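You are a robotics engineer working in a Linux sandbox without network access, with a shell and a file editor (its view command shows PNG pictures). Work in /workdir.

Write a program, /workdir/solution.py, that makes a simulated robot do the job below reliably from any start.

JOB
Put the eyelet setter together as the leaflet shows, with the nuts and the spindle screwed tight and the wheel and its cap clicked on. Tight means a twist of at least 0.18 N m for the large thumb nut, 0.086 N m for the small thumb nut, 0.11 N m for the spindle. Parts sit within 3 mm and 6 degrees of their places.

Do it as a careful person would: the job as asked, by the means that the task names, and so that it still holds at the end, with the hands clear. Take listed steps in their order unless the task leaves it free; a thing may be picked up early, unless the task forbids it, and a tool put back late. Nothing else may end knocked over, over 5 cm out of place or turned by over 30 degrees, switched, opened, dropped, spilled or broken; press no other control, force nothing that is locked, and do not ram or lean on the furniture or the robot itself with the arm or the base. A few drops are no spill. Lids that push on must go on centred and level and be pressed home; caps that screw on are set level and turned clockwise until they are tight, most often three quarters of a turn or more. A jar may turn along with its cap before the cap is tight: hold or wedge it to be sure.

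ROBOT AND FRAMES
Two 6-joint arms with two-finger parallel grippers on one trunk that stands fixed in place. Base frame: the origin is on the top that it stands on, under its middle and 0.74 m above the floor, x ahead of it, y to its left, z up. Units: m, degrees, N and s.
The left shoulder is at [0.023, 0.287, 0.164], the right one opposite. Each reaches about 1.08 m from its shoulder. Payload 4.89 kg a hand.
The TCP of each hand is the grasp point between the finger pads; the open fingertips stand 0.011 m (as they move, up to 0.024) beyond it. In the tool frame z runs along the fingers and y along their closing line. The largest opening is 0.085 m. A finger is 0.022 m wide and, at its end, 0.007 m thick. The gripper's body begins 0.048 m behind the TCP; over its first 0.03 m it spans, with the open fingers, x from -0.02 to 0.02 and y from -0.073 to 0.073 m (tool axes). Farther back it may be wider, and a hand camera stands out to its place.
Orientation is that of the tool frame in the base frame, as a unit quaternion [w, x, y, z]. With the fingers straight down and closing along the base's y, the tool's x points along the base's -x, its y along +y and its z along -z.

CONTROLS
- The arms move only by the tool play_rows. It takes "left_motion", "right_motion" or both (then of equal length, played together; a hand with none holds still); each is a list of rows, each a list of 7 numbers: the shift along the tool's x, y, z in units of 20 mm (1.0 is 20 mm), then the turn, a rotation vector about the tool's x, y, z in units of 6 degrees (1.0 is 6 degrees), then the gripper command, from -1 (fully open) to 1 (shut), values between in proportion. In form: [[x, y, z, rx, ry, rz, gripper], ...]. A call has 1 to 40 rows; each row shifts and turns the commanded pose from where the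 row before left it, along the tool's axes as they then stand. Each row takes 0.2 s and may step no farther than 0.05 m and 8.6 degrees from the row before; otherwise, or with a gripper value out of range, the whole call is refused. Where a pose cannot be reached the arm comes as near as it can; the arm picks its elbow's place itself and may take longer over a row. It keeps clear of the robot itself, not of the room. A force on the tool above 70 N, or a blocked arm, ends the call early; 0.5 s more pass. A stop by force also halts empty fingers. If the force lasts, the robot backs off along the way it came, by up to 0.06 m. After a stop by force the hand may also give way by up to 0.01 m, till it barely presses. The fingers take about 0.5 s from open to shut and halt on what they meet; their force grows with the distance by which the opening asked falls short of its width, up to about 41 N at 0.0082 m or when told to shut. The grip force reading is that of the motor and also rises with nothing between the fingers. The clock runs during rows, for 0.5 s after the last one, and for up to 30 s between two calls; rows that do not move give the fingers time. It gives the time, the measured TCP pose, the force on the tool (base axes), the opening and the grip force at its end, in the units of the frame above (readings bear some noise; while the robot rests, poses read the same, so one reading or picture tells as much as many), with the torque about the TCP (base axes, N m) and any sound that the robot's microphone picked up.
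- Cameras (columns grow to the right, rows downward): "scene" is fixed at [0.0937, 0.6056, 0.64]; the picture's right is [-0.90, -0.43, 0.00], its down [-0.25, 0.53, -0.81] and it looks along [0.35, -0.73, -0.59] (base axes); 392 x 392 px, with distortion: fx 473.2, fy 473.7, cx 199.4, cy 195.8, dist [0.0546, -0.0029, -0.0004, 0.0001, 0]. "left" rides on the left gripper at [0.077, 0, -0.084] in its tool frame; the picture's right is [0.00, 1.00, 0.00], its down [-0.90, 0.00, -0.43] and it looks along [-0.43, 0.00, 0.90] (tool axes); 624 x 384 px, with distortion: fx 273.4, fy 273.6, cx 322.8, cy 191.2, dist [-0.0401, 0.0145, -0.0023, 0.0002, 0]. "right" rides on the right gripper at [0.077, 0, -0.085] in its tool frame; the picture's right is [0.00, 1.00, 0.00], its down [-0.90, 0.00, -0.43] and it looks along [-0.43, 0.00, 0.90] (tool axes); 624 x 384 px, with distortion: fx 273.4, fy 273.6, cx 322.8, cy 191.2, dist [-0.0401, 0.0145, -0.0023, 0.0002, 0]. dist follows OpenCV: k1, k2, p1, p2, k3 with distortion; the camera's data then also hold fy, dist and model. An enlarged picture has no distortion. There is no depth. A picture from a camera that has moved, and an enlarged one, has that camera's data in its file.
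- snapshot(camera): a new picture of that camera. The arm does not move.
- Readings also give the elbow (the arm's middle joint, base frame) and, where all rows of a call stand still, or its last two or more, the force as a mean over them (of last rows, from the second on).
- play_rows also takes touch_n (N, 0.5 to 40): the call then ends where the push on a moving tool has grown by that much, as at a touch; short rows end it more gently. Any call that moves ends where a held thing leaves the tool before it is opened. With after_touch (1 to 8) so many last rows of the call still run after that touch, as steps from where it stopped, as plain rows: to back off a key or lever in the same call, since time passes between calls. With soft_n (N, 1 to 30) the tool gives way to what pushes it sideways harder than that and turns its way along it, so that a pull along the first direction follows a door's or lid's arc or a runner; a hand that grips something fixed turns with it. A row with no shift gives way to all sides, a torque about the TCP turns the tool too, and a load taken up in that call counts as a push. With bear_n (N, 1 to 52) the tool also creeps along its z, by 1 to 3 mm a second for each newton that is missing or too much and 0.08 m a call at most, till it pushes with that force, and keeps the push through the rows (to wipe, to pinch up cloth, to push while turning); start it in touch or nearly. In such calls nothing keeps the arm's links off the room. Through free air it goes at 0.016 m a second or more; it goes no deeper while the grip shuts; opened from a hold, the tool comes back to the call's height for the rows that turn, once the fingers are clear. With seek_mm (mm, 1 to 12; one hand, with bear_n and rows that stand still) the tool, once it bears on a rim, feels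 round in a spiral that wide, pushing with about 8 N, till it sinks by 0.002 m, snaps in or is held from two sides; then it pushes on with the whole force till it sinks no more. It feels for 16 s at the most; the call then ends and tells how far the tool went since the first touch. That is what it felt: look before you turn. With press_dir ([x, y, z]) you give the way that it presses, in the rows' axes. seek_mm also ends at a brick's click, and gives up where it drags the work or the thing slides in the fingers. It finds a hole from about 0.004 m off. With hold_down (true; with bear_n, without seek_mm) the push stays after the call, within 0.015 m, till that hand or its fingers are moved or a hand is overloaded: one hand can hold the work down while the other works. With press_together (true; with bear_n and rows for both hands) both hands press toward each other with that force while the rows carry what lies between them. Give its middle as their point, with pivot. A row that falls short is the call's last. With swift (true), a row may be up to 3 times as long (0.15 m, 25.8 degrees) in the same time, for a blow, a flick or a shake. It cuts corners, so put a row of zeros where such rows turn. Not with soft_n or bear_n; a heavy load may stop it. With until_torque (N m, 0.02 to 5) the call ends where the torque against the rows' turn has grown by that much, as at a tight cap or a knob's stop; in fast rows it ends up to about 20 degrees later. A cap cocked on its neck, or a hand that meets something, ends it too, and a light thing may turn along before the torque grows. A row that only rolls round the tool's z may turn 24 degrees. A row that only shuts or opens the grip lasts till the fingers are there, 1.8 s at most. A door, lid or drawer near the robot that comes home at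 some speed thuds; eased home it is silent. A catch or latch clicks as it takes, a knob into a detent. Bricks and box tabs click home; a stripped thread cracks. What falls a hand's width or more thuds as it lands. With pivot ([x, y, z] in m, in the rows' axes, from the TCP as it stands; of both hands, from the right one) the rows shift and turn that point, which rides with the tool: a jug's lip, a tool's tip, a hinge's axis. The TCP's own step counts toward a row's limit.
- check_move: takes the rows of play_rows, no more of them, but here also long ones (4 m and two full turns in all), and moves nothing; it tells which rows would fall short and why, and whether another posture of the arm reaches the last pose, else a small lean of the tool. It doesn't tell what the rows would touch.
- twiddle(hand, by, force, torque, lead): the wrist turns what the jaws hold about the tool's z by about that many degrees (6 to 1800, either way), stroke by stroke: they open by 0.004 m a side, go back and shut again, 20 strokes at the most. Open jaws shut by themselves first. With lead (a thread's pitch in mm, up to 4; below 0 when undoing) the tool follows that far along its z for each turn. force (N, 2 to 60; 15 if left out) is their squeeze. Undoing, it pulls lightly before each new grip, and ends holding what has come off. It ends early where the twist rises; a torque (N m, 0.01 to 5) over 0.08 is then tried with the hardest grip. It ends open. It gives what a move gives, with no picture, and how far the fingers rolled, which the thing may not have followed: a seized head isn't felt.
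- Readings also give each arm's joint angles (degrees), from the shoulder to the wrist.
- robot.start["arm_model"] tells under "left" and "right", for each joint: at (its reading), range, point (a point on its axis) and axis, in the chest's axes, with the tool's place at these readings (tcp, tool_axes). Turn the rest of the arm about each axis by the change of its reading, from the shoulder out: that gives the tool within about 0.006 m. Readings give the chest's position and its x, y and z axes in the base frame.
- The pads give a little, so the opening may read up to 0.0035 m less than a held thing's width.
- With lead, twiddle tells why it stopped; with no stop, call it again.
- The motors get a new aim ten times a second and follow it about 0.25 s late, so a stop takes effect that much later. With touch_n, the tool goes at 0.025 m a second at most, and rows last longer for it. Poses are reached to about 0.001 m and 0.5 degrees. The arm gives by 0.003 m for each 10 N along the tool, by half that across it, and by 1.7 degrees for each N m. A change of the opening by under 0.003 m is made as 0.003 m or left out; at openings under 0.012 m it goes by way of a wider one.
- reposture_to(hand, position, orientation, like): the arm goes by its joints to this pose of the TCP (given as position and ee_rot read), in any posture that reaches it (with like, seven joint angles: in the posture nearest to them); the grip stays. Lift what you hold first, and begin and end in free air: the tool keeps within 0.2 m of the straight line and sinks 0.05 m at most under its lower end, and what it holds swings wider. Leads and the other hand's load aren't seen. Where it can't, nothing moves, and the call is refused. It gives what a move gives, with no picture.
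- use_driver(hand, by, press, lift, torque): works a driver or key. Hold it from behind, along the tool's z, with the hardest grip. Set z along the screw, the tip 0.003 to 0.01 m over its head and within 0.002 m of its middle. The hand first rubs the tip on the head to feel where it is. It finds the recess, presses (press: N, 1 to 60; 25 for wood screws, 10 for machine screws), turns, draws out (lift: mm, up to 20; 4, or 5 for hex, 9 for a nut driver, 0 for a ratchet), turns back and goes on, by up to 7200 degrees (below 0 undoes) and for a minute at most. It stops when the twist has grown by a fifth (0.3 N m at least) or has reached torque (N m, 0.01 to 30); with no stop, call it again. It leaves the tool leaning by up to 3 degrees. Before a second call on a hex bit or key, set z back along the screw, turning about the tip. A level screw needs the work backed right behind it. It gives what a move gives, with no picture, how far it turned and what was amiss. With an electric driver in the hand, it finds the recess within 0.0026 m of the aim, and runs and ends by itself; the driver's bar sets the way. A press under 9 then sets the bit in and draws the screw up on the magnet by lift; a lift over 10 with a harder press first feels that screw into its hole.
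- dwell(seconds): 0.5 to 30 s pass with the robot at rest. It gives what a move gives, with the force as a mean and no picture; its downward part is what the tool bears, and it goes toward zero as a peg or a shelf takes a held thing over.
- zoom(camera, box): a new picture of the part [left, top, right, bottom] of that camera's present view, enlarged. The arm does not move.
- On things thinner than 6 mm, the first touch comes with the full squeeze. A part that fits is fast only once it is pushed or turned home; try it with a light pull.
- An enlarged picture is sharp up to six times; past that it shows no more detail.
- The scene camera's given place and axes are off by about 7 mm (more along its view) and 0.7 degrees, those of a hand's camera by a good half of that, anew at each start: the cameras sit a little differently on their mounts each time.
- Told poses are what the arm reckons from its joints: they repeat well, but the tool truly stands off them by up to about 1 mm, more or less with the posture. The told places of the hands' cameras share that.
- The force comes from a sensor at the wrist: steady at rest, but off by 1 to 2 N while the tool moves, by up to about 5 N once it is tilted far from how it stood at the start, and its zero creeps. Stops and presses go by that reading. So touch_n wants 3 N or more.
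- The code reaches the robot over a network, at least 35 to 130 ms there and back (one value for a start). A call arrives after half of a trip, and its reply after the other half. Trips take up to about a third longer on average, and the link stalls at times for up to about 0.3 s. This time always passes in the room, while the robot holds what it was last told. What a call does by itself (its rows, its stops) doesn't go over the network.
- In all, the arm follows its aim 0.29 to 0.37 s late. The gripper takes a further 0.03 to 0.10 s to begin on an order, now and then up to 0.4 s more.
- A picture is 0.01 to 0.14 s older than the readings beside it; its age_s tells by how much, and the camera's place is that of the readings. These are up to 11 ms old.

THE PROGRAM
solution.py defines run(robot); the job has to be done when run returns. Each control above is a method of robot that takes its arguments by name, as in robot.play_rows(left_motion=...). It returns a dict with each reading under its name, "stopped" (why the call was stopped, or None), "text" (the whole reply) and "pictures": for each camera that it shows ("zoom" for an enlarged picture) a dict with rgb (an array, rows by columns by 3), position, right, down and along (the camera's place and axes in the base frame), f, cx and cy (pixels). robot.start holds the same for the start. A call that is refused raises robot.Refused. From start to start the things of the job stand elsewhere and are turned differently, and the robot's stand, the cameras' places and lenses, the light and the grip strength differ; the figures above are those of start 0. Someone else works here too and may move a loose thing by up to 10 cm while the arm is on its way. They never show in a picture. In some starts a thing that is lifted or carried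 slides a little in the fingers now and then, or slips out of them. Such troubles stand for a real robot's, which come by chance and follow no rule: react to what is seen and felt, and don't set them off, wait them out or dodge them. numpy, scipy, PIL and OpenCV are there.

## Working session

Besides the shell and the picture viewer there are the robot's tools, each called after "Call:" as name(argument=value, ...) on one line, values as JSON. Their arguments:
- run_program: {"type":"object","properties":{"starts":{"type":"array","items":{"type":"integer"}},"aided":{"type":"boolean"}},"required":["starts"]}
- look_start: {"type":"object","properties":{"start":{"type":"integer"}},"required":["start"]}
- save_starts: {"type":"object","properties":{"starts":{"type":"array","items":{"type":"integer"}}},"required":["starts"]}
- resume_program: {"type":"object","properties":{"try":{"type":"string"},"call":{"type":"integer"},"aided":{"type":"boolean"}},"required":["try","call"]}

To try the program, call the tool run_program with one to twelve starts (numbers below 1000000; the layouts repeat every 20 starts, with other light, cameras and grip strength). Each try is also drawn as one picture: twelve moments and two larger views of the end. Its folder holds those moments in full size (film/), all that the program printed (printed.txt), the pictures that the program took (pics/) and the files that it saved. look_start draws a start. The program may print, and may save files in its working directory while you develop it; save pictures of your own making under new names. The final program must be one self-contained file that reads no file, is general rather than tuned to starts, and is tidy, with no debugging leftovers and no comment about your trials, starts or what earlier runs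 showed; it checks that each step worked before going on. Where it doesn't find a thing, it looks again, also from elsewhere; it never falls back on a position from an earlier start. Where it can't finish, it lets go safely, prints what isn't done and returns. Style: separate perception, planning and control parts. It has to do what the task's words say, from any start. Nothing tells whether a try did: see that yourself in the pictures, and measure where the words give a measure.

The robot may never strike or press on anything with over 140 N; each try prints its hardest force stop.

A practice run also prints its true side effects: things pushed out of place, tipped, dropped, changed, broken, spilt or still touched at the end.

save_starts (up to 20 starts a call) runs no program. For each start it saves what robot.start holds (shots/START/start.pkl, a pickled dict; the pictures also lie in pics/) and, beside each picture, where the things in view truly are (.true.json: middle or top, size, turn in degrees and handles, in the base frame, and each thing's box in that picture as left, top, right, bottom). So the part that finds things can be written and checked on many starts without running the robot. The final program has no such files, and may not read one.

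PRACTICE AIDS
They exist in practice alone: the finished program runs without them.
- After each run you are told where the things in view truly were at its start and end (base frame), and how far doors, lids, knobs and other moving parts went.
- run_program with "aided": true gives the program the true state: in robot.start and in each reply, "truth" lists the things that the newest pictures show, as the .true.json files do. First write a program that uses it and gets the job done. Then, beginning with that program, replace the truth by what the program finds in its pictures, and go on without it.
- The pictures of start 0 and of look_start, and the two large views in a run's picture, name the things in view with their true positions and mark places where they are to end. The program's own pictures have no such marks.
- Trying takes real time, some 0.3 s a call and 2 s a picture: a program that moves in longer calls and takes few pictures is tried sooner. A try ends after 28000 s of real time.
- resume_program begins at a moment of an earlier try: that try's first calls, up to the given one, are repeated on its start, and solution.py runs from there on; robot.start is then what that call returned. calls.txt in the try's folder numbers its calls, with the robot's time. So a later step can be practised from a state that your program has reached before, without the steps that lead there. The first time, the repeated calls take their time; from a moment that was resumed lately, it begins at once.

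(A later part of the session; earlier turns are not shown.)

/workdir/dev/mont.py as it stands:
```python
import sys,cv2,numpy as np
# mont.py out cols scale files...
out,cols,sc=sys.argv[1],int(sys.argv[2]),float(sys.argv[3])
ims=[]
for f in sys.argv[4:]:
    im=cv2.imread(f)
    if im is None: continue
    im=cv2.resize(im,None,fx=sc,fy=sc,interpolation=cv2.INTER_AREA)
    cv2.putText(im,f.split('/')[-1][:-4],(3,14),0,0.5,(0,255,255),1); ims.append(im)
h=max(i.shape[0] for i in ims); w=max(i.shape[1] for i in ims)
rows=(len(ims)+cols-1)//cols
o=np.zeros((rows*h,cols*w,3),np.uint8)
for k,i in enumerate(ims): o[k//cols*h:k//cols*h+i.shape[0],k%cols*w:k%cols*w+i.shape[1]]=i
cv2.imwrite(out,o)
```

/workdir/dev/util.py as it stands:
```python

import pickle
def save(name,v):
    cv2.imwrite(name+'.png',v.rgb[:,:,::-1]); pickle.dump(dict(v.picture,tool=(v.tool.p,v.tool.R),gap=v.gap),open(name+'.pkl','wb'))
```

Call:
run_program(starts=[20,21,22,23,24,25,26,27,28,29], aided=true)

```text
start 20: the program ran to its end; ended at 42 s after 46 calls; force stops 0; side effects: none; picture: runs/012_start20/film.png
truly, at the start (base frame, m): lower die middle [0.48, -0.005, 0.037], turned -90.0 degrees; cloth fence middle [0.27, -0.14, 0.016], turned -87.0 degrees; return spring middle [0.414, 0.175, 0.029], turned -161.0 degrees; buffer middle [0.232, 0.113, 0.015], turned 59.0 degrees; return spring middle [0.427, -0.306, 0.029], turned -54.0 degrees; buffer middle [0.309, -0.247, 0.015], turned -107.0 degrees; ram plate middle [0.36, 0.162, 0.016], turned -87.0 degrees; top punch middle [0.499, -0.428, 0.028], turned -34.0 degrees; yoke middle [0.37, -0.43, 0.016], turned -18.0 degrees; large thumb nut middle [0.154, -0.114, 0.007], turned 50.0 degrees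; large thumb nut middle [0.265, -0.275, 0.016], turned 90.0 degrees; small thumb nut middle [0.275, 0.141, 0.016], turned -168.0 degrees; spindle middle [0.491, -0.21, 0.022], turned -122.0 degrees; hand wheel middle [0.548, 0.169, 0.02], turned -26.0 degrees; hub cap middle [0.439, -0.254, 0.015], turned -122.0 degrees; leaflet middle [0.634, -0.14, 0.142], turned -90.0 degrees
truly, at the end (base frame, m): lower die middle [0.48, -0.005, 0.037], turned -90.0 degrees; cloth fence middle [0.27, -0.14, 0.016], turned -87.0 degrees; return spring middle [0.414, 0.175, 0.029], turned -161.0 degrees; buffer middle [0.232, 0.113, 0.015], turned 59.0 degrees; return spring middle [0.427, -0.306, 0.029], turned -54.0 degrees; buffer middle [0.309, -0.247, 0.015], turned -107.0 degrees; ram plate middle [0.36, 0.162, 0.016], turned -87.0 degrees; top punch middle [0.499, -0.428, 0.028], turned -34.0 degrees; yoke middle [0.37, -0.43, 0.016], turned -18.0 degrees; large thumb nut middle [0.154, -0.114, 0.007], turned 50.0 degrees; large thumb nut middle [0.265, -0.275, 0.016], turned 90.0 degrees; small thumb nut middle [0.275, 0.141, 0.016], turned -168.0 degrees; spindle middle [0.491, -0.21, 0.022], turned -122.0 degrees; hand wheel middle [0.548, 0.169, 0.02], turned -26.0 degrees; hub cap middle [0.439, -0.254, 0.015], turned -122.0 degrees; setter base middle [0.38, -0.14, 0.071], turned -90.0 degrees
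True
True 8.2
True 10.7
True 13.1
True 15.5
left 0.14 0.0 True 18.1
left -0.04 0.0 True 19.8
left -0.22 0.0 True 21.5
True
True 28.2
True 30.7
True 33.1
True 35.6
right 0.14 0.0 True 37.4
right -0.04 0.0 True 39.0
right -0.22 0.0 True 40.7

start 21: the program ran to its end; ended at 39 s after 46 calls; force stops 0; side effects: none; picture: runs/012_start21/film.png
truly, at the start (base frame, m): lower die middle [0.48, -0.005, 0.037], turned -90.0 degrees; cloth fence middle [0.27, -0.14, 0.016], turned -87.0 degrees; return spring middle [0.529, 0.17, 0.029], turned -144.0 degrees; buffer middle [0.314, 0.138, 0.015], turned -177.0 degrees; return spring middle [0.286, -0.364, 0.029], turned -135.0 degrees; buffer middle [0.279, -0.234, 0.015], turned 70.0 degrees; ram plate middle [0.371, 0.015, 0.016], turned 173.0 degrees; top punch middle [0.325, -0.372, 0.028], turned 7.0 degrees; yoke middle [0.34, -0.452, 0.016], turned 152.0 degrees; large thumb nut middle [0.265, -0.275, 0.016], turned 90.0 degrees; small thumb nut middle [0.497, -0.203, 0.016], turned 6.0 degrees; spindle middle [0.467, -0.074, 0.022], turned 16.0 degrees; hand wheel middle [0.495, 0.085, 0.02], turned 90.0 degrees; hub cap middle [0.458, -0.395, 0.015], turned -32.0 degrees; leaflet middle [0.634, -0.14, 0.142], turned -90.0 degrees; blue project board middle [0.47, -0.14, 0.019], turned -90.0 degrees
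truly, at the end (base frame, m): lower die middle [0.48, -0.005, 0.037], turned -90.0 degrees; cloth fence middle [0.27, -0.14, 0.016], turned -87.0 degrees; return spring middle [0.529, 0.17, 0.029], turned -144.0 degrees; buffer middle [0.314, 0.138, 0.015], turned -177.0 degrees; return spring middle [0.286, -0.364, 0.029], turned -135.0 degrees; buffer middle [0.279, -0.234, 0.015], turned 70.0 degrees; ram plate middle [0.371, 0.015, 0.016], turned 173.0 degrees; top punch middle [0.325, -0.372, 0.028], turned 7.0 degrees; yoke middle [0.34, -0.452, 0.016], turned 152.0 degrees; large thumb nut middle [0.135, -0.051, 0.007], turned -27.0 degrees; large thumb nut middle [0.265, -0.275, 0.016], turned 90.0 degrees; small thumb nut middle [0.497, -0.203, 0.016], turned 6.0 degrees; spindle middle [0.467, -0.074, 0.022], turned 16.0 degrees; hand wheel middle [0.495, 0.085, 0.02], turned 90.0 degrees; hub cap middle [0.458, -0.395, 0.015], turned -32.0 degrees; setter base middle [0.38, -0.14, 0.071], turned -90.0 degrees
True
True 8.0
True 10.4
True 12.6
True 14.9
left 0.14 0.0 True 17.1
left -0.04 0.0 True 18.6
left -0.22 0.0 True 20.0
True
True 26.4
True 28.9
True 31.0
True 33.3
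right 0.14 0.0 True 35.0
right -0.04 0.0 True 36.4
right -0.22 0.0 True 37.9

start 22: the program ran to its end; ended at 42 s after 46 calls; force stops 0; side effects: none; picture: runs/012_start22/film.png
truly, at the start (base frame, m): lower die middle [0.48, 0.195, 0.037], turned -90.0 degrees; cloth fence middle [0.261, 0.046, 0.016], turned 9.0 degrees; return spring middle [0.296, 0.092, 0.029], turned -40.0 degrees; buffer middle [0.241, 0.33, 0.015], turned 26.0 degrees; return spring middle [0.443, -0.223, 0.029], turned 175.0 degrees; buffer middle [0.317, -0.051, 0.015], turned 50.0 degrees; ram plate middle [0.373, 0.299, 0.016], turned -96.0 degrees; top punch middle [0.388, -0.163, 0.028], turned -161.0 degrees; yoke middle [0.305, -0.248, 0.016], turned -87.0 degrees; large thumb nut middle [0.27, 0.263, 0.016], turned -154.0 degrees; small thumb nut middle [0.291, 0.158, 0.016], turned 180.0 degrees; spindle middle [0.461, -0.116, 0.022], turned 56.0 degrees; hand wheel middle [0.454, 0.335, 0.02], turned -140.0 degrees; hub cap middle [0.47, -0.014, 0.015], turned 71.0 degrees; leaflet middle [0.634, 0.06, 0.142], turned -90.0 degrees; setter base middle [0.38, 0.06, 0.071], turned -90.0 degrees
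truly, at the end (base frame, m): lower die middle [0.48, 0.195, 0.037], turned -90.0 degrees; cloth fence middle [0.261, 0.046, 0.016], turned 9.0 degrees; return spring middle [0.296, 0.092, 0.029], turned -40.0 degrees; buffer middle [0.241, 0.33, 0.015], turned 26.0 degrees; return spring middle [0.443, -0.223, 0.029], turned 175.0 degrees; buffer middle [0.317, -0.051, 0.015], turned 50.0 degrees; ram plate middle [0.373, 0.299, 0.016], turned -96.0 degrees; top punch middle [0.388, -0.163, 0.028], turned -161.0 degrees; yoke middle [0.305, -0.248, 0.016], turned -87.0 degrees; large thumb nut middle [0.27, 0.263, 0.016], turned -154.0 degrees; large thumb nut middle [0.265, -0.075, 0.016], turned 90.0 degrees; small thumb nut middle [0.291, 0.158, 0.016], turned 180.0 degrees; spindle middle [0.461, -0.116, 0.022], turned 56.0 degrees; hand wheel middle [0.454, 0.335, 0.02], turned -140.0 degrees; hub cap middle [0.47, -0.014, 0.015], turned 71.0 degrees; setter base middle [0.38, 0.06, 0.071], turned -90.0 degrees
True
True 10.0
True 12.3
True 14.4
True 16.8
left 0.14 0.0 True 18.7
left -0.04 0.0 True 20.1
left -0.22 0.0 True 21.7
True
True 29.0
True 32.1
True 34.2
True 36.5
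right 0.14 0.0 True 38.3
right -0.04 0.0 True 39.7
right -0.22 0.0 True 41.1

start 23: the program ran to its end; ended at 44 s after 46 calls; force stops 0; side effects: none; picture: runs/012_start23/film.png
truly, at the start (base frame, m): lower die middle [0.48, 0.095, 0.037], turned -90.0 degrees; cloth fence middle [0.253, -0.056, 0.016], turned -158.0 degrees; return spring middle [0.365, 0.277, 0.029], turned -35.0 degrees; buffer middle [0.506, -0.14, 0.015], turned -72.0 degrees; return spring middle [0.4, -0.323, 0.029], turned -70.0 degrees; buffer middle [0.261, -0.128, 0.015], turned -84.0 degrees; ram plate middle [0.353, 0.169, 0.016], turned -101.0 degrees; top punch middle [0.308, -0.319, 0.028], turned 33.0 degrees; yoke middle [0.31, -0.255, 0.016], turned 3.0 degrees; large thumb nut middle [0.202, 0.156, 0.012], turned -60.0 degrees; large thumb nut middle [0.319, -0.163, 0.016], turned 118.0 degrees; small thumb nut middle [0.357, 0.066, 0.016], turned -133.0 degrees; spindle middle [0.46, -0.213, 0.022], turned -96.0 degrees; hand wheel middle [0.455, 0.255, 0.02], turned -168.0 degrees; hub cap middle [0.519, -0.284, 0.015], turned 31.0 degrees; leaflet middle [0.634, -0.04, 0.142], turned -90.0 degrees
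truly, at the end (base frame, m): lower die middle [0.48, 0.095, 0.037], turned -90.0 degrees; cloth fence middle [0.253, -0.056, 0.016], turned -158.0 degrees; return spring middle [0.365, 0.277, 0.029], turned -35.0 degrees; buffer middle [0.506, -0.14, 0.015], turned -72.0 degrees; return spring middle [0.4, -0.323, 0.029], turned -70.0 degrees; buffer middle [0.261, -0.128, 0.015], turned -84.0 degrees; ram plate middle [0.353, 0.169, 0.016], turned -101.0 degrees; top punch middle [0.308, -0.319, 0.028], turned 33.0 degrees; yoke middle [0.31, -0.255, 0.016], turned 3.0 degrees; large thumb nut middle [0.202, 0.156, 0.012], turned -60.0 degrees; large thumb nut middle [0.319, -0.163, 0.016], turned 118.0 degrees; small thumb nut middle [0.357, 0.066, 0.016], turned -133.0 degrees; spindle middle [0.46, -0.213, 0.022], turned -96.0 degrees; hand wheel middle [0.455, 0.255, 0.02], turned -168.0 degrees; hub cap middle [0.519, -0.284, 0.015], turned 31.0 degrees; setter base middle [0.38, -0.04, 0.071], turned -90.0 degrees
True
True 8.4
True 10.9
True 13.2
True 15.8
left 0.14 0.0 True 18.2
left -0.04 0.0 True 20.1
left -0.22 0.0 True 22.0
True
True 28.8
True 31.4
True 33.7
True 36.5
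right 0.14 0.0 True 38.5
right -0.04 0.0 True 40.4
right -0.22 0.0 True 42.6

start 24: the program ran to its end; ended at 41 s after 46 calls; force stops 0; side effects: none; picture: runs/012_start24/film.png
truly, at the start (base frame, m): lower die middle [0.48, 0.095, 0.037], turned -90.0 degrees; cloth fence middle [0.274, -0.006, 0.016], turned -93.0 degrees; return spring middle [0.302, 0.246, 0.029], turned 49.0 degrees; buffer middle [0.434, -0.152, 0.015], turned 167.0 degrees; return spring middle [0.51, -0.024, 0.029], turned 136.0 degrees; buffer middle [0.261, -0.113, 0.015], turned 135.0 degrees; ram plate middle [0.363, 0.226, 0.016], turned -96.0 degrees; top punch middle [0.512, -0.096, 0.028], turned -115.0 degrees; yoke middle [0.292, -0.3, 0.016], turned -159.0 degrees; large thumb nut middle [0.241, 0.167, 0.016], turned -12.0 degrees; large thumb nut middle [0.318, -0.189, 0.016], turned 140.0 degrees; small thumb nut middle [0.256, 0.246, 0.016], turned 89.0 degrees; spindle middle [0.486, 0.024, 0.022], turned 150.0 degrees; hand wheel middle [0.45, 0.249, 0.02], turned -93.0 degrees; hub cap middle [0.504, -0.139, 0.015], turned 99.0 degrees; leaflet middle [0.634, -0.04, 0.142], turned -90.0 degrees
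truly, at the end (base frame, m): lower die middle [0.48, 0.095, 0.037], turned -90.0 degrees; cloth fence middle [0.274, -0.006, 0.016], turned -93.0 degrees; return spring middle [0.302, 0.246, 0.029], turned 49.0 degrees; buffer middle [0.434, -0.152, 0.015], turned 167.0 degrees; return spring middle [0.51, -0.024, 0.029], turned 136.0 degrees; buffer middle [0.261, -0.113, 0.015], turned 135.0 degrees; ram plate middle [0.363, 0.226, 0.016], turned -96.0 degrees; top punch middle [0.512, -0.096, 0.028], turned -115.0 degrees; yoke middle [0.292, -0.3, 0.016], turned -159.0 degrees; large thumb nut middle [0.241, 0.167, 0.016], turned -12.0 degrees; large thumb nut middle [0.318, -0.189, 0.016], turned 140.0 degrees; small thumb nut middle [0.256, 0.246, 0.016], turned 89.0 degrees; spindle middle [0.486, 0.024, 0.022], turned 150.0 degrees; hand wheel middle [0.45, 0.249, 0.02], turned -93.0 degrees; hub cap middle [0.504, -0.139, 0.015], turned 99.0 degrees; setter base middle [0.38, -0.04, 0.071], turned -90.0 degrees
True
True 8.3
True 10.7
True 12.9
True 15.4
left 0.14 0.0 True 17.7
left -0.04 0.0 True 19.3
left -0.22 0.0 True 21.1
True
True 27.5
True 29.9
True 32.1
True 34.6
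right 0.14 0.0 True 36.5
right -0.04 0.0 True 38.1
right -0.22 0.0 True 39.6

start 25: the program ran to its end; ended at 44 s after 46 calls; force stops 0; side effects: none; picture: runs/012_start25/film.png
truly, at the start (base frame, m): lower die middle [0.48, 0.145, 0.037], turned -90.0 degrees; cloth fence middle [0.26, -0.029, 0.016], turned 88.0 degrees; return spring middle [0.456, -0.112, 0.029], turned -12.0 degrees; buffer middle [0.289, 0.131, 0.015], turned 162.0 degrees; return spring middle [0.377, -0.106, 0.029], turned -70.0 degrees; buffer middle [0.335, -0.125, 0.015], turned -90.0 degrees; ram plate middle [0.344, 0.254, 0.016], turned -33.0 degrees; top punch middle [0.4, -0.235, 0.028], turned -112.0 degrees; yoke middle [0.31, -0.205, 0.016], turned 3.0 degrees; large thumb nut middle [0.216, 0.237, 0.016], turned 176.0 degrees; large thumb nut middle [0.265, -0.125, 0.016], turned 90.0 degrees; small thumb nut middle [0.498, 0.327, 0.016], turned -69.0 degrees; spindle middle [0.287, -0.275, 0.022], turned 51.0 degrees; hand wheel middle [0.581, 0.28, 0.02], turned 30.0 degrees; hub cap middle [0.364, -0.303, 0.015], turned -68.0 degrees; leaflet middle [0.634, 0.01, 0.142], turned -90.0 degrees
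truly, at the end (base frame, m): lower die middle [0.48, 0.145, 0.037], turned -90.0 degrees; cloth fence middle [0.26, -0.029, 0.016], turned 88.0 degrees; return spring middle [0.456, -0.112, 0.029], turned -12.0 degrees; buffer middle [0.289, 0.131, 0.015], turned 162.0 degrees; return spring middle [0.377, -0.106, 0.029], turned -70.0 degrees; buffer middle [0.335, -0.125, 0.015], turned -90.0 degrees; ram plate middle [0.344, 0.254, 0.016], turned -33.0 degrees; top punch middle [0.4, -0.235, 0.028], turned -112.0 degrees; yoke middle [0.31, -0.205, 0.016], turned 3.0 degrees; large thumb nut middle [0.216, 0.237, 0.016], turned 176.0 degrees; large thumb nut middle [0.265, -0.125, 0.016], turned 90.0 degrees; small thumb nut middle [0.498, 0.327, 0.016], turned -69.0 degrees; spindle middle [0.287, -0.275, 0.022], turned 51.0 degrees; hand wheel middle [0.581, 0.28, 0.02], turned 30.0 degrees; hub cap middle [0.364, -0.303, 0.015], turned -68.0 degrees; setter base middle [0.38, 0.01, 0.071], turned -90.0 degrees
True
True 10.2
True 12.7
True 14.9
True 17.4
left 0.14 0.0 True 19.8
left -0.04 0.0 True 21.4
left -0.22 0.0 True 23.1
True
True 29.7
True 32.2
True 34.4
True 36.9
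right 0.14 0.0 True 38.9
right -0.04 0.0 True 40.6
right -0.22 0.0 True 42.2

start 26: the program ran to its end; ended at 41 s after 46 calls; force stops 0; side effects: none; picture: runs/012_start26/film.png
truly, at the start (base frame, m): lower die middle [0.48, 0.245, 0.037], turned -90.0 degrees; cloth fence middle [0.217, 0.078, 0.016], turned -85.0 degrees; return spring middle [0.465, 0.029, 0.029], turned -128.0 degrees; buffer middle [0.487, 0.395, 0.015], turned 72.0 degrees; return spring middle [0.404, -0.149, 0.029], turned 59.0 degrees; ram plate middle [0.303, 0.376, 0.016], turned 63.0 degrees; top punch middle [0.415, -0.067, 0.028], turned -26.0 degrees; yoke middle [0.347, -0.176, 0.016], turned -88.0 degrees; large thumb nut middle [0.154, 0.211, 0.007], turned 5.0 degrees; large thumb nut middle [0.265, -0.025, 0.016], turned 90.0 degrees; small thumb nut middle [0.319, 0.255, 0.016], turned -122.0 degrees; spindle middle [0.451, -0.032, 0.022], turned -40.0 degrees; hand wheel middle [0.561, 0.388, 0.02], turned -90.0 degrees; hub cap middle [0.503, -0.137, 0.015], turned -35.0 degrees; leaflet middle [0.634, 0.11, 0.142], turned -90.0 degrees; setter base middle [0.38, 0.11, 0.071], turned -90.0 degrees
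truly, at the end (base frame, m): lower die middle [0.48, 0.245, 0.037], turned -90.0 degrees; cloth fence middle [0.217, 0.078, 0.016], turned -85.0 degrees; return spring middle [0.465, 0.029, 0.029], turned -128.0 degrees; buffer middle [0.487, 0.395, 0.015], turned 72.0 degrees; return spring middle [0.404, -0.149, 0.029], turned 59.0 degrees; buffer middle [0.285, 0.04, 0.015], turned 143.0 degrees; ram plate middle [0.303, 0.376, 0.016], turned 63.0 degrees; top punch middle [0.415, -0.067, 0.028], turned -26.0 degrees; yoke middle [0.347, -0.176, 0.016], turned -88.0 degrees; large thumb nut middle [0.154, 0.211, 0.007], turned 5.0 degrees; large thumb nut middle [0.265, -0.025, 0.016], turned 90.0 degrees; small thumb nut middle [0.319, 0.255, 0.016], turned -122.0 degrees; spindle middle [0.451, -0.032, 0.022], turned -40.0 degrees; hand wheel middle [0.561, 0.388, 0.02], turned -90.0 degrees; hub cap middle [0.503, -0.137, 0.015], turned -35.0 degrees; setter base middle [0.38, 0.11, 0.071], turned -90.0 degrees
True
True 10.2
True 12.6
True 14.7
True 17.0
left 0.14 0.0 True 19.0
left -0.04 0.0 True 20.4
left -0.22 0.0 True 21.9
True
True 28.3
True 30.6
True 32.7
True 35.1
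right 0.14 0.0 True 37.0
right -0.04 0.0 True 38.5
right -0.22 0.0 True 39.9

start 27: the program ran to its end; ended at 42 s after 46 calls; force stops 0; side effects: none; picture: runs/012_start27/film.png
truly, at the start (base frame, m): lower die middle [0.48, 0.195, 0.037], turned -90.0 degrees; cloth fence middle [0.222, 0.012, 0.016], turned -106.0 degrees; return spring middle [0.224, 0.316, 0.029], turned 3.0 degrees; buffer middle [0.292, 0.22, 0.015], turned 47.0 degrees; return spring middle [0.491, -0.001, 0.029], turned 104.0 degrees; buffer middle [0.29, 0.006, 0.015], turned 45.0 degrees; ram plate middle [0.411, 0.34, 0.016], turned 99.0 degrees; top punch middle [0.491, -0.193, 0.028], turned -148.0 degrees; yoke middle [0.3, -0.184, 0.016], turned -19.0 degrees; large thumb nut middle [0.162, 0.26, 0.007], turned -163.0 degrees; large thumb nut middle [0.265, -0.075, 0.016], turned 90.0 degrees; small thumb nut middle [0.31, 0.319, 0.016], turned 83.0 degrees; spindle middle [0.44, -0.229, 0.022], turned 67.0 degrees; hand wheel middle [0.508, 0.324, 0.02], turned 49.0 degrees; hub cap middle [0.42, -0.057, 0.015], turned -66.0 degrees; leaflet middle [0.634, 0.06, 0.142], turned -90.0 degrees
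truly, at the end (base frame, m): lower die middle [0.48, 0.195, 0.037], turned -90.0 degrees; cloth fence middle [0.222, 0.012, 0.016], turned -106.0 degrees; return spring middle [0.224, 0.316, 0.029], turned 3.0 degrees; buffer middle [0.292, 0.22, 0.015], turned 47.0 degrees; return spring middle [0.491, -0.001, 0.029], turned 104.0 degrees; buffer middle [0.29, 0.006, 0.015], turned 45.0 degrees; ram plate middle [0.411, 0.34, 0.016], turned 99.0 degrees; top punch middle [0.491, -0.193, 0.028], turned -148.0 degrees; yoke middle [0.3, -0.184, 0.016], turned -19.0 degrees; large thumb nut middle [0.162, 0.26, 0.007], turned -163.0 degrees; large thumb nut middle [0.265, -0.075, 0.016], turned 90.0 degrees; small thumb nut middle [0.31, 0.319, 0.016], turned 83.0 degrees; spindle middle [0.44, -0.229, 0.022], turned 67.0 degrees; hand wheel middle [0.508, 0.324, 0.02], turned 49.0 degrees; hub cap middle [0.42, -0.057, 0.015], turned -66.0 degrees; setter base middle [0.38, 0.06, 0.071], turned -90.0 degrees
True
True 9.5
True 11.9
True 14.2
True 16.6
left 0.14 0.0 True 18.7
left -0.04 0.0 True 20.3
left -0.22 0.0 True 21.8
True
True 28.3
True 30.8
True 33.0
True 35.4
right 0.14 0.0 True 37.3
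right -0.04 0.0 True 39.0
right -0.22 0.0 True 40.5

start 28: the program ran to its end; ended at 40 s after 46 calls; force stops 0; side effects: none; picture: runs/012_start28/film.png
truly, at the start (base frame, m): lower die middle [0.48, 0.095, 0.037], turned -90.0 degrees; cloth fence middle [0.237, -0.085, 0.016], turned -1.0 degrees; return spring middle [0.291, 0.019, 0.029], turned -63.0 degrees; buffer middle [0.574, 0.238, 0.015], turned 91.0 degrees; return spring middle [0.476, -0.202, 0.029], turned 109.0 degrees; buffer middle [0.323, -0.152, 0.015], turned 109.0 degrees; ram plate middle [0.354, 0.272, 0.016], turned -94.0 degrees; top punch middle [0.534, -0.306, 0.028], turned -42.0 degrees; yoke middle [0.326, -0.265, 0.016], turned 172.0 degrees; large thumb nut middle [0.126, 0.123, 0.007], turned 175.0 degrees; large thumb nut middle [0.265, -0.175, 0.016], turned 90.0 degrees; small thumb nut middle [0.327, 0.124, 0.016], turned 50.0 degrees; spindle middle [0.306, -0.323, 0.022], turned 73.0 degrees; hand wheel middle [0.428, 0.253, 0.02], turned -147.0 degrees; hub cap middle [0.487, -0.283, 0.015], turned -163.0 degrees; leaflet middle [0.634, -0.04, 0.142], turned -90.0 degrees
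truly, at the end (base frame, m): lower die middle [0.48, 0.095, 0.037], turned -90.0 degrees; cloth fence middle [0.237, -0.085, 0.016], turned -1.0 degrees; return spring middle [0.291, 0.019, 0.029], turned -63.0 degrees; buffer middle [0.574, 0.238, 0.015], turned 91.0 degrees; return spring middle [0.476, -0.202, 0.029], turned 109.0 degrees; buffer middle [0.323, -0.152, 0.015], turned 109.0 degrees; ram plate middle [0.354, 0.272, 0.016], turned -94.0 degrees; top punch middle [0.534, -0.306, 0.028], turned -42.0 degrees; yoke middle [0.326, -0.265, 0.016], turned 172.0 degrees; large thumb nut middle [0.126, 0.123, 0.007], turned 175.0 degrees; large thumb nut middle [0.265, -0.175, 0.016], turned 90.0 degrees; small thumb nut middle [0.327, 0.124, 0.016], turned 50.0 degrees; spindle middle [0.306, -0.323, 0.022], turned 73.0 degrees; hand wheel middle [0.428, 0.253, 0.02], turned -147.0 degrees; hub cap middle [0.487, -0.283, 0.015], turned -163.0 degrees; setter base middle [0.38, -0.04, 0.071], turned -90.0 degrees
True
True 9.0
True 11.3
True 13.4
True 15.8
left 0.14 0.0 True 17.9
left -0.04 0.0 True 19.4
left -0.22 0.0 True 20.9
True
True 27.4
True 29.8
True 32.0
True 34.3
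right 0.14 0.0 True 36.1
right -0.04 0.0 True 37.7
right -0.22 0.0 True 39.1

start 29: the program ran to its end; ended at 42 s after 46 calls; force stops 0; side effects: none; picture: runs/012_start29/film.png
truly, at the start (base frame, m): lower die middle [0.43, 0.095, 0.037], turned -90.0 degrees; cloth fence middle [0.197, -0.005, 0.016], turned -31.0 degrees; return spring middle [0.358, 0.272, 0.029], turned -136.0 degrees; buffer middle [0.447, 0.148, 0.015], turned -82.0 degrees; return spring middle [0.399, -0.334, 0.029], turned -179.0 degrees; buffer middle [0.26, -0.17, 0.015], turned 28.0 degrees; ram plate middle [0.192, 0.234, 0.016], turned 34.0 degrees; top punch middle [0.457, -0.18, 0.028], turned -63.0 degrees; yoke middle [0.278, -0.296, 0.016], turned -33.0 degrees; large thumb nut middle [0.096, 0.061, 0.007], turned -72.0 degrees; large thumb nut middle [0.215, -0.175, 0.016], turned 90.0 degrees; small thumb nut middle [0.334, 0.099, 0.016], turned -141.0 degrees; spindle middle [0.52, -0.285, 0.022], turned -152.0 degrees; hand wheel middle [0.433, 0.222, 0.02], turned 161.0 degrees; hub cap middle [0.451, -0.31, 0.015], turned -89.0 degrees; leaflet middle [0.584, -0.04, 0.142], turned -90.0 degrees
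truly, at the end (base frame, m): lower die middle [0.43, 0.095, 0.037], turned -90.0 degrees; cloth fence middle [0.197, -0.005, 0.016], turned -31.0 degrees; return spring middle [0.358, 0.272, 0.029], turned -136.0 degrees; buffer middle [0.447, 0.148, 0.015], turned -82.0 degrees; return spring middle [0.399, -0.334, 0.029], turned -179.0 degrees; buffer middle [0.26, -0.17, 0.015], turned 28.0 degrees; ram plate middle [0.192, 0.234, 0.016], turned 34.0 degrees; top punch middle [0.457, -0.18, 0.028], turned -63.0 degrees; yoke middle [0.278, -0.296, 0.016], turned -33.0 degrees; large thumb nut middle [0.096, 0.061, 0.007], turned -72.0 degrees; large thumb nut middle [0.215, -0.175, 0.016], turned 90.0 degrees; small thumb nut middle [0.334, 0.099, 0.016], turned -141.0 degrees; spindle middle [0.52, -0.285, 0.022], turned -152.0 degrees; hand wheel middle [0.433, 0.222, 0.02], turned 161.0 degrees; hub cap middle [0.451, -0.31, 0.015], turned -89.0 degrees; setter base middle [0.33, -0.04, 0.071], turned -90.0 degrees
False
True 8.2
True 10.6
True 12.7
True 15.1
left 0.14 0.0 True 17.3
left -0.04 0.0 True 18.8
left -0.22 0.0 True 20.4
True
True 27.7
True 30.9
True 33.1
True 35.4
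right 0.14 0.0 True 37.3
right -0.04 0.0 True 38.8
right -0.22 0.0 True 40.3
```

```bash
cd /workdir && sed -i 's/print(ok,h.reply\[.time_s.\]); //; s/; print(h.side,x,ex,ok,h.reply\[.time_s.\])/; ok or print("fail",x)/' dev/e10.py && cat src/{a_head,b_shapes,c_things,d_see,f_plan,g_control}.py dev/util.py dev/e10.py > solution.py; R=runs/012_start23; python dev/mont.py pics/m1.png 4 0.62 $R/wide.png $R/cl?.png $R/t[lr]??.png $R/cr[012].png; grep -n . runs/012_start29/calls.txt | head -4
```

```text
1:1 2.7 s play_rows
2:2 5.0 s play_rows
3:3 5.1 s zoom
4:4 8.2 s play_rows
```

Call:
run_program(starts=[30,31,32,33,34,35,36,37,38,39], aided=true)

```text
start 30: the program ran to its end; ended at 43 s after 46 calls; force stops 0; side effects: none; picture: runs/013_start30/film.png
truly, at the start (base frame, m): lower die middle [0.43, 0.145, 0.037], turned -90.0 degrees; cloth fence middle [0.132, -0.017, 0.009], turned 100.0 degrees; return spring middle [0.415, 0.293, 0.029], turned 159.0 degrees; buffer middle [0.328, -0.11, 0.015], turned -22.0 degrees; return spring middle [0.243, 0.035, 0.029], turned 60.0 degrees; buffer middle [0.285, -0.125, 0.015], turned -90.0 degrees; ram plate middle [0.26, 0.225, 0.016], turned -2.0 degrees; top punch middle [0.445, -0.047, 0.028], turned 30.0 degrees; yoke middle [0.257, -0.28, 0.016], turned 134.0 degrees; large thumb nut middle [0.062, 0.097, 0.007], turned 44.0 degrees; large thumb nut middle [0.244, -0.096, 0.016], turned 1.0 degrees; small thumb nut middle [0.375, 0.293, 0.016], turned -10.0 degrees; spindle middle [0.364, -0.283, 0.022], turned 131.0 degrees; hand wheel middle [0.252, 0.318, 0.02], turned 35.0 degrees; hub cap middle [0.455, -0.232, 0.015], turned 122.0 degrees; leaflet middle [0.584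, 0.01, 0.142], turned -90.0 degrees
truly, at the end (base frame, m): lower die middle [0.43, 0.145, 0.037], turned -90.0 degrees; cloth fence middle [0.132, -0.017, 0.009], turned 100.0 degrees; return spring middle [0.415, 0.293, 0.029], turned 159.0 degrees; buffer middle [0.328, -0.11, 0.015], turned -22.0 degrees; return spring middle [0.243, 0.035, 0.029], turned 60.0 degrees; buffer middle [0.285, -0.125, 0.015], turned -90.0 degrees; ram plate middle [0.26, 0.225, 0.016], turned -2.0 degrees; top punch middle [0.445, -0.047, 0.028], turned 30.0 degrees; yoke middle [0.257, -0.28, 0.016], turned 134.0 degrees; large thumb nut middle [0.062, 0.097, 0.007], turned 44.0 degrees; large thumb nut middle [0.244, -0.096, 0.016], turned 1.0 degrees; small thumb nut middle [0.375, 0.293, 0.016], turned -10.0 degrees; spindle middle [0.364, -0.283, 0.022], turned 131.0 degrees; hand wheel middle [0.252, 0.318, 0.02], turned 35.0 degrees; hub cap middle [0.455, -0.232, 0.015], turned 122.0 degrees; setter base middle [0.33, 0.01, 0.071], turned -90.0 degrees
False
True

start 31: the program ran to its end; ended at 38 s after 46 calls; force stops 0; side effects: none; picture: runs/013_start31/film.png
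truly, at the start (base frame, m): lower die middle [0.43, 0.045, 0.037], turned -90.0 degrees; cloth fence middle [0.192, -0.059, 0.016], turned 143.0 degrees; return spring middle [0.353, 0.145, 0.029], turned -111.0 degrees; return spring middle [0.484, -0.375, 0.029], turned 14.0 degrees; ram plate middle [0.26, 0.125, 0.016], turned -2.0 degrees; yoke middle [0.268, -0.374, 0.016], turned 38.0 degrees; large thumb nut middle [0.108, -0.073, 0.007], turned -8.0 degrees; large thumb nut middle [0.24, -0.165, 0.016], turned -64.0 degrees; spindle middle [0.426, -0.149, 0.022], turned 130.0 degrees; hand wheel middle [0.422, 0.165, 0.02], turned 11.0 degrees; leaflet middle [0.584, -0.09, 0.142], turned -90.0 degrees; blue project board middle [0.42, -0.09, 0.019], turned -90.0 degrees
truly, at the end (base frame, m): lower die middle [0.43, 0.045, 0.037], turned -90.0 degrees; cloth fence middle [0.192, -0.059, 0.016], turned 143.0 degrees; return spring middle [0.353, 0.145, 0.029], turned -111.0 degrees; buffer middle [0.248, 0.189, 0.015], turned 126.0 degrees; return spring middle [0.484, -0.375, 0.029], turned 14.0 degrees; buffer middle [0.213, -0.224, 0.015], turned 163.0 degrees; ram plate middle [0.26, 0.125, 0.016], turned -2.0 degrees; top punch middle [0.24, -0.266, 0.028], turned 147.0 degrees; yoke middle [0.268, -0.374, 0.016], turned 38.0 degrees; large thumb nut middle [0.108, -0.073, 0.007], turned -8.0 degrees; large thumb nut middle [0.24, -0.165, 0.016], turned -64.0 degrees; small thumb nut middle [0.195, 0.183, 0.016], turned 169.0 degrees; spindle middle [0.426, -0.149, 0.022], turned 130.0 degrees; hand wheel middle [0.422, 0.165, 0.02], turned 11.0 degrees; hub cap middle [0.297, -0.264, 0.015], turned -133.0 degrees; setter base middle [0.33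, -0.09, 0.071], turned -90.0 degrees
False
True

start 32: the program ran to its end; ended at 42 s after 46 calls; force stops 0; side effects: none; picture: runs/013_start32/film.png
truly, at the start (base frame, m): lower die middle [0.43, 0.095, 0.037], turned -90.0 degrees; cloth fence middle [0.164, -0.062, 0.016], turned -10.0 degrees; return spring middle [0.348, 0.231, 0.029], turned 147.0 degrees; buffer middle [0.438, 0.039, 0.015], turned 174.0 degrees; return spring middle [0.373, -0.294, 0.029], turned -178.0 degrees; buffer middle [0.285, -0.175, 0.015], turned -90.0 degrees; top punch middle [0.252, -0.329, 0.028], turned 125.0 degrees; yoke middle [0.26, -0.255, 0.016], turned 3.0 degrees; large thumb nut middle [0.202, 0.012, 0.016], turned 68.0 degrees; large thumb nut middle [0.237, -0.132, 0.016], turned -88.0 degrees; small thumb nut middle [0.327, -0.151, 0.016], turned -92.0 degrees; spindle middle [0.369, -0.337, 0.022], turned -52.0 degrees; hand wheel middle [0.418, 0.192, 0.02], turned 169.0 degrees; hub cap middle [0.291, -0.33, 0.015], turned -159.0 degrees; leaflet middle [0.584, -0.04, 0.142], turned -90.0 degrees; blue project board middle [0.42, -0.04, 0.019], turned -90.0 degrees
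truly, at the end (base frame, m): lower die middle [0.43, 0.095, 0.037], turned -90.0 degrees; cloth fence middle [0.164, -0.062, 0.016], turned -10.0 degrees; return spring middle [0.348, 0.231, 0.029], turned 147.0 degrees; buffer middle [0.438, 0.039, 0.015], turned 174.0 degrees; return spring middle [0.373, -0.294, 0.029], turned -178.0 degrees; buffer middle [0.285, -0.175, 0.015], turned -90.0 degrees; ram plate middle [0.195, 0.233, 0.016], turned 19.0 degrees; top punch middle [0.252, -0.329, 0.028], turned 125.0 degrees; yoke middle [0.26, -0.255, 0.016], turned 3.0 degrees; large thumb nut middle [0.202, 0.012, 0.016], turned 68.0 degrees; large thumb nut middle [0.237, -0.132, 0.016], turned -88.0 degrees; small thumb nut middle [0.327, -0.151, 0.016], turned -92.0 degrees; spindle middle [0.369, -0.337, 0.022], turned -52.0 degrees; hand wheel middle [0.418, 0.192, 0.02], turned 169.0 degrees; hub cap middle [0.291, -0.33, 0.015], turned -159.0 degrees; setter base middle [0.33, -0.04, 0.071], turned -90.0 degrees
False
True

start 33: the program ran to its end; ended at 42 s after 46 calls; force stops 0; side effects: none; picture: runs/013_start33/film.png
truly, at the start (base frame, m): lower die middle [0.48, 0.195, 0.037], turned -90.0 degrees; cloth fence middle [0.261, 0.015, 0.016], turned -16.0 degrees; return spring middle [0.506, 0.146, 0.029], turned -30.0 degrees; buffer middle [0.284, 0.315, 0.015], turned -115.0 degrees; return spring middle [0.493, -0.196, 0.029], turned 114.0 degrees; buffer middle [0.335, -0.075, 0.015], turned -90.0 degrees; ram plate middle [0.336, 0.296, 0.016], turned -90.0 degrees; top punch middle [0.506, -0.027, 0.028], turned 35.0 degrees; yoke middle [0.329, -0.25, 0.016], turned -30.0 degrees; large thumb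 nut middle [0.275, -0.042, 0.016], turned 46.0 degrees; small thumb nut middle [0.486, 0.361, 0.016], turned -74.0 degrees; spindle middle [0.537, -0.217, 0.022], turned -178.0 degrees; hand wheel middle [0.459, 0.264, 0.02], turned -54.0 degrees; hub cap middle [0.294, 0.123, 0.015], turned -90.0 degrees; leaflet middle [0.634, 0.06, 0.142], turned -90.0 degrees; blue project board middle [0.47, 0.06, 0.019], turned -90.0 degrees
truly, at the end (base frame, m): lower die middle [0.48, 0.195, 0.037], turned -90.0 degrees; cloth fence middle [0.261, 0.015, 0.016], turned -16.0 degrees; return spring middle [0.506, 0.146, 0.029], turned -30.0 degrees; buffer middle [0.284, 0.315, 0.015], turned -115.0 degrees; return spring middle [0.493, -0.196, 0.029], turned 114.0 degrees; buffer middle [0.335, -0.075, 0.015], turned -90.0 degrees; ram plate middle [0.336, 0.296, 0.016], turned -90.0 degrees; top punch middle [0.506, -0.027, 0.028], turned 35.0 degrees; yoke middle [0.329, -0.25, 0.016], turned -30.0 degrees; large thumb nut middle [0.118, 0.06, 0.007], turned 52.0 degrees; large thumb nut middle [0.275, -0.042, 0.016], turned 46.0 degrees; small thumb nut middle [0.486, 0.361, 0.016], turned -74.0 degrees; spindle middle [0.537, -0.217, 0.022], turned -178.0 degrees; hand wheel middle [0.459, 0.264, 0.02], turned -54.0 degrees; hub cap middle [0.294, 0.123, 0.015], turned -90.0 degrees; setter base middle [0.38, 0.06, 0.071], turned -90.0 degrees
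True
True

start 34: the program ran to its end; ended at 41 s after 46 calls; force stops 0; side effects: none; picture: runs/013_start34/film.png
truly, at the start (base frame, m): lower die middle [0.48, 0.195, 0.037], turned -90.0 degrees; cloth fence middle [0.268, 0.083, 0.016], turned -24.0 degrees; return spring middle [0.351, 0.204, 0.029], turned 118.0 degrees; buffer middle [0.501, -0.03, 0.015], turned -166.0 degrees; return spring middle [0.478, -0.246, 0.029], turned 155.0 degrees; buffer middle [0.266, -0.005, 0.015], turned 126.0 degrees; ram plate middle [0.285, 0.315, 0.016], turned -91.0 degrees; top punch middle [0.463, -0.004, 0.028], turned 115.0 degrees; yoke middle [0.414, -0.126, 0.016], turned 107.0 degrees; large thumb nut middle [0.219, -0.046, 0.016], turned 60.0 degrees; large thumb nut middle [0.265, -0.075, 0.016], turned 90.0 degrees; small thumb nut middle [0.395, 0.376, 0.016], turned 143.0 degrees; spindle middle [0.423, -0.231, 0.022], turned -7.0 degrees; hand wheel middle [0.462, 0.339, 0.02], turned 66.0 degrees; hub cap middle [0.316, -0.205, 0.015], turned -78.0 degrees; leaflet middle [0.634, 0.06, 0.142], turned -90.0 degrees
truly, at the end (base frame, m): lower die middle [0.48, 0.195, 0.037], turned -90.0 degrees; cloth fence middle [0.268, 0.083, 0.016], turned -24.0 degrees; return spring middle [0.351, 0.204, 0.029], turned 118.0 degrees; buffer middle [0.501, -0.03, 0.015], turned -166.0 degrees; return spring middle [0.478, -0.246, 0.029], turned 155.0 degrees; buffer middle [0.266, -0.005, 0.015], turned 126.0 degrees; ram plate middle [0.285, 0.315, 0.016], turned -91.0 degrees; top punch middle [0.463, -0.004, 0.028], turned 115.0 degrees; yoke middle [0.414, -0.126, 0.016], turned 107.0 degrees; large thumb nut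 middle [0.219, -0.046, 0.016], turned 60.0 degrees; large thumb nut middle [0.265, -0.075, 0.016], turned 90.0 degrees; small thumb nut middle [0.395, 0.376, 0.016], turned 143.0 degrees; spindle middle [0.423, -0.231, 0.022], turned -7.0 degrees; hand wheel middle [0.462, 0.339, 0.02], turned 66.0 degrees; hub cap middle [0.316, -0.205, 0.015], turned -78.0 degrees; setter base middle [0.38, 0.06, 0.071], turned -90.0 degrees
True
True

start 35: the program ran to its end; ended at 44 s after 46 calls; force stops 0; side effects: none; picture: runs/013_start35/film.png
truly, at the start (base frame, m): lower die middle [0.43, 0.095, 0.037], turned -90.0 degrees; cloth fence middle [0.17, 0.002, 0.016], turned -173.0 degrees; return spring middle [0.503, 0.212, 0.029], turned -53.0 degrees; return spring middle [0.337, -0.33, 0.029], turned 136.0 degrees; ram plate middle [0.263, 0.157, 0.016], turned -14.0 degrees; yoke middle [0.26, -0.255, 0.016], turned 3.0 degrees; large thumb nut middle [0.175, 0.08, 0.016], turned -26.0 degrees; large thumb nut middle [0.215, -0.175, 0.016], turned 90.0 degrees; small thumb nut middle [0.456, 0.271, 0.016], turned 31.0 degrees; spindle middle [0.39, -0.191, 0.022], turned -11.0 degrees; hand wheel middle [0.304, 0.239, 0.02], turned 170.0 degrees; leaflet middle [0.584, -0.04, 0.142], turned -90.0 degrees; blue project board middle [0.42, -0.04, 0.019], turned -90.0 degrees; setter base middle [0.33, -0.04, 0.071], turned -90.0 degrees
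truly, at the end (base frame, m): cloth fence middle [0.17, 0.002, 0.016], turned -173.0 degrees; return spring middle [0.503, 0.212, 0.029], turned -53.0 degrees; buffer middle [0.147, 0.204, 0.011], turned -93.0 degrees; return spring middle [0.337, -0.33, 0.029], turned 136.0 degrees; buffer middle [0.24, -0.129, 0.015], turned 60.0 degrees; ram plate middle [0.263, 0.157, 0.016], turned -14.0 degrees; top punch middle [0.242, -0.331, 0.028], turned -152.0 degrees; yoke middle [0.26, -0.255, 0.016], turned 3.0 degrees; large thumb nut middle [0.175, 0.08, 0.016], turned -26.0 degrees; large thumb nut middle [0.215, -0.175, 0.016], turned 90.0 degrees; spindle middle [0.39, -0.191, 0.022], turned -11.0 degrees; hand wheel middle [0.304, 0.239, 0.02], turned 170.0 degrees; hub cap middle [0.294, -0.181, 0.015], turned -86.0 degrees; setter base middle [0.33, -0.04, 0.071], turned -90.0 degrees; blue project board middle [0.42, -0.04, 0.019], turned -90.0 degrees
False
True

start 36: the program ran to its end; ended at 37 s after 46 calls; force stops 0; side effects: none; picture: runs/013_start36/film.png
truly, at the start (base frame, m): lower die middle [0.48, 0.045, 0.037], turned -90.0 degrees; cloth fence middle [0.273, -0.055, 0.016], turned 74.0 degrees; return spring middle [0.462, -0.013, 0.029], turned -125.0 degrees; buffer middle [0.382, -0.223, 0.015], turned 161.0 degrees; return spring middle [0.472, -0.188, 0.029], turned -117.0 degrees; buffer middle [0.337, -0.201, 0.015], turned -93.0 degrees; ram plate middle [0.328, 0.074, 0.016], turned -67.0 degrees; top punch middle [0.506, -0.344, 0.028], turned -115.0 degrees; yoke middle [0.325, -0.382, 0.016], turned 137.0 degrees; large thumb nut middle [0.287, -0.194, 0.016], turned -91.0 degrees; small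 thumb nut middle [0.247, 0.189, 0.016], turned 2.0 degrees; spindle middle [0.468, -0.387, 0.022], turned -63.0 degrees; hand wheel middle [0.313, 0.194, 0.02], turned 13.0 degrees; hub cap middle [0.431, -0.333, 0.015], turned 34.0 degrees; leaflet middle [0.634, -0.09, 0.142], turned -90.0 degrees; blue project board middle [0.47, -0.09, 0.019], turned -90.0 degrees
truly, at the end (base frame, m): lower die middle [0.48, 0.045, 0.037], turned -90.0 degrees; cloth fence middle [0.273, -0.055, 0.016], turned 74.0 degrees; return spring middle [0.462, -0.013, 0.029], turned -125.0 degrees; buffer middle [0.382, -0.223, 0.015], turned 161.0 degrees; return spring middle [0.472, -0.188, 0.029], turned -117.0 degrees; buffer middle [0.337, -0.201, 0.015], turned -93.0 degrees; ram plate middle [0.328, 0.074, 0.016], turned -67.0 degrees; top punch middle [0.506, -0.344, 0.028], turned -115.0 degrees; yoke middle [0.325, -0.382, 0.016], turned 137.0 degrees; large thumb nut middle [0.153, -0.204, 0.007], turned -88.0 degrees; large thumb nut middle [0.287, -0.194, 0.016], turned -91.0 degrees; small thumb nut middle [0.247, 0.189, 0.016], turned 2.0 degrees; spindle middle [0.468, -0.387, 0.022], turned -63.0 degrees; hand wheel middle [0.313, 0.194, 0.02], turned 13.0 degrees; hub cap middle [0.431, -0.333, 0.015], turned 34.0 degrees; setter base middle [0.38, -0.09, 0.071], turned -90.0 degrees
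True
True

start 37: the program ran to its end; ended at 43 s after 46 calls; force stops 0; side effects: none; picture: runs/013_start37/film.png
truly, at the start (base frame, m): lower die middle [0.48, 0.095, 0.037], turned -90.0 degrees; cloth fence middle [0.248, -0.02, 0.016], turned -92.0 degrees; return spring middle [0.375, 0.069, 0.029], turned 49.0 degrees; buffer middle [0.357, 0.115, 0.015], turned -41.0 degrees; return spring middle [0.519, -0.279, 0.029], turned -46.0 degrees; buffer middle [0.335, -0.147, 0.015], turned -15.0 degrees; ram plate middle [0.411, 0.266, 0.016], turned -86.0 degrees; top punch middle [0.44, -0.166, 0.028], turned -29.0 degrees; yoke middle [0.293, -0.254, 0.016], turned -75.0 degrees; large thumb nut middle [0.268, -0.126, 0.016], turned -31.0 degrees; small thumb nut middle [0.529, 0.246, 0.016], turned -43.0 degrees; spindle middle [0.397, -0.317, 0.022], turned 131.0 degrees; hand wheel middle [0.481, 0.162, 0.02], turned -17.0 degrees; hub cap middle [0.418, 0.076, 0.015], turned -127.0 degrees; leaflet middle [0.634, -0.04, 0.142], turned -90.0 degrees; blue project board middle [0.47, -0.04, 0.019], turned -90.0 degrees
truly, at the end (base frame, m): lower die middle [0.48, 0.095, 0.037], turned -90.0 degrees; cloth fence middle [0.248, -0.02, 0.016], turned -92.0 degrees; return spring middle [0.375, 0.069, 0.029], turned 49.0 degrees; buffer middle [0.357, 0.115, 0.015], turned -41.0 degrees; return spring middle [0.519, -0.279, 0.029], turned -46.0 degrees; buffer middle [0.335, -0.147, 0.015], turned -15.0 degrees; ram plate middle [0.411, 0.266, 0.016], turned -86.0 degrees; top punch middle [0.44, -0.166, 0.028], turned -29.0 degrees; yoke middle [0.293, -0.254, 0.016], turned -75.0 degrees; large thumb nut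 middle [0.204, 0.101, 0.013], turned -79.0 degrees; large thumb nut middle [0.268, -0.126, 0.016], turned -31.0 degrees; small thumb nut middle [0.529, 0.246, 0.016], turned -43.0 degrees; spindle middle [0.397, -0.317, 0.022], turned 131.0 degrees; hand wheel middle [0.481, 0.162, 0.02], turned -17.0 degrees; hub cap middle [0.418, 0.076, 0.015], turned -127.0 degrees; setter base middle [0.38, -0.04, 0.071], turned -90.0 degrees
True
True

start 38: the program ran to its end; ended at 40 s after 46 calls; force stops 0; side effects: none; picture: runs/013_start38/film.png
truly, at the start (base frame, m): lower die middle [0.43, 0.045, 0.037], turned -90.0 degrees; cloth fence middle [0.166, -0.102, 0.016], turned 162.0 degrees; return spring middle [0.257, 0.083, 0.029], turned 89.0 degrees; buffer middle [0.361, 0.177, 0.015], turned 80.0 degrees; return spring middle [0.458, -0.363, 0.029], turned -81.0 degrees; buffer middle [0.259, -0.215, 0.015], turned -60.0 degrees; ram plate middle [0.22, 0.209, 0.016], turned 55.0 degrees; top punch middle [0.392, 0.023, 0.028], turned -153.0 degrees; yoke middle [0.275, -0.354, 0.016], turned 104.0 degrees; large thumb nut middle [0.116, 0.026, 0.007], turned 98.0 degrees; large thumb nut middle [0.215, -0.225, 0.016], turned 90.0 degrees; small thumb nut middle [0.297, 0.078, 0.016], turned 102.0 degrees; spindle middle [0.332, -0.258, 0.022], turned -3.0 degrees; hand wheel middle [0.45, 0.184, 0.02], turned -13.0 degrees; hub cap middle [0.422, -0.036, 0.015], turned 62.0 degrees; leaflet middle [0.584, -0.09, 0.142], turned -90.0 degrees
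truly, at the end (base frame, m): lower die middle [0.43, 0.045, 0.037], turned -90.0 degrees; cloth fence middle [0.166, -0.102, 0.016], turned 162.0 degrees; return spring middle [0.257, 0.083, 0.029], turned 89.0 degrees; buffer middle [0.361, 0.177, 0.015], turned 80.0 degrees; return spring middle [0.458, -0.363, 0.029], turned -81.0 degrees; buffer middle [0.259, -0.215, 0.015], turned -60.0 degrees; ram plate middle [0.22, 0.209, 0.016], turned 55.0 degrees; top punch middle [0.392, 0.023, 0.028], turned -153.0 degrees; yoke middle [0.275, -0.354, 0.016], turned 104.0 degrees; large thumb nut middle [0.116, 0.026, 0.007], turned 98.0 degrees; large thumb nut middle [0.215, -0.225, 0.016], turned 90.0 degrees; small thumb nut middle [0.297, 0.078, 0.016], turned 102.0 degrees; spindle middle [0.332, -0.258, 0.022], turned -3.0 degrees; hand wheel middle [0.45, 0.184, 0.02], turned -13.0 degrees; hub cap middle [0.422, -0.036, 0.015], turned 62.0 degrees; setter base middle [0.33, -0.09, 0.071], turned -90.0 degrees
False
True

start 39: the program ran to its end; ended at 39 s after 46 calls; force stops 0; side effects: none; picture: runs/013_start39/film.png
truly, at the start (base frame, m): lower die middle [0.48, 0.095, 0.037], turned -90.0 degrees; cloth fence middle [0.253, -0.009, 0.016], turned -43.0 degrees; return spring middle [0.45, 0.28, 0.029], turned -96.0 degrees; buffer middle [0.325, 0.224, 0.015], turned 10.0 degrees; return spring middle [0.455, -0.341, 0.029], turned 86.0 degrees; buffer middle [0.323, -0.157, 0.015], turned 127.0 degrees; ram plate middle [0.39, 0.195, 0.016], turned -88.0 degrees; top punch middle [0.414, 0.098, 0.028], turned -15.0 degrees; yoke middle [0.345, -0.307, 0.016], turned -76.0 degrees; small thumb nut middle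 [0.459, 0.201, 0.016], turned -32.0 degrees; spindle middle [0.428, -0.29, 0.022], turned -57.0 degrees; hand wheel middle [0.54, 0.232, 0.02], turned -88.0 degrees; hub cap middle [0.486, -0.138, 0.015], turned 159.0 degrees; leaflet middle [0.634, -0.04, 0.142], turned -90.0 degrees; blue project board middle [0.47, -0.04, 0.019], turned -90.0 degrees; setter base middle [0.38, -0.04, 0.071], turned -90.0 degrees
truly, at the end (base frame, m): lower die middle [0.48, 0.095, 0.037], turned -90.0 degrees; cloth fence middle [0.253, -0.009, 0.016], turned -43.0 degrees; return spring middle [0.45, 0.28, 0.029], turned -96.0 degrees; buffer middle [0.325, 0.224, 0.015], turned 10.0 degrees; return spring middle [0.455, -0.341, 0.029], turned 86.0 degrees; buffer middle [0.323, -0.157, 0.015], turned 127.0 degrees; ram plate middle [0.39, 0.195, 0.016], turned -88.0 degrees; top punch middle [0.414, 0.098, 0.028], turned -15.0 degrees; yoke middle [0.345, -0.307, 0.016], turned -76.0 degrees; large thumb nut middle [0.096, 0.043, 0.007], turned 115.0 degrees; large thumb nut middle [0.265, -0.175, 0.016], turned 90.0 degrees; small thumb nut middle [0.459, 0.201, 0.016], turned -32.0 degrees; spindle middle [0.428, -0.29, 0.022], turned -57.0 degrees; hand wheel middle [0.54, 0.232, 0.02], turned -88.0 degrees; hub cap middle [0.486, -0.138, 0.015], turned 159.0 degrees; setter base middle [0.38, -0.04, 0.071], turned -90.0 degrees
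True
True
```

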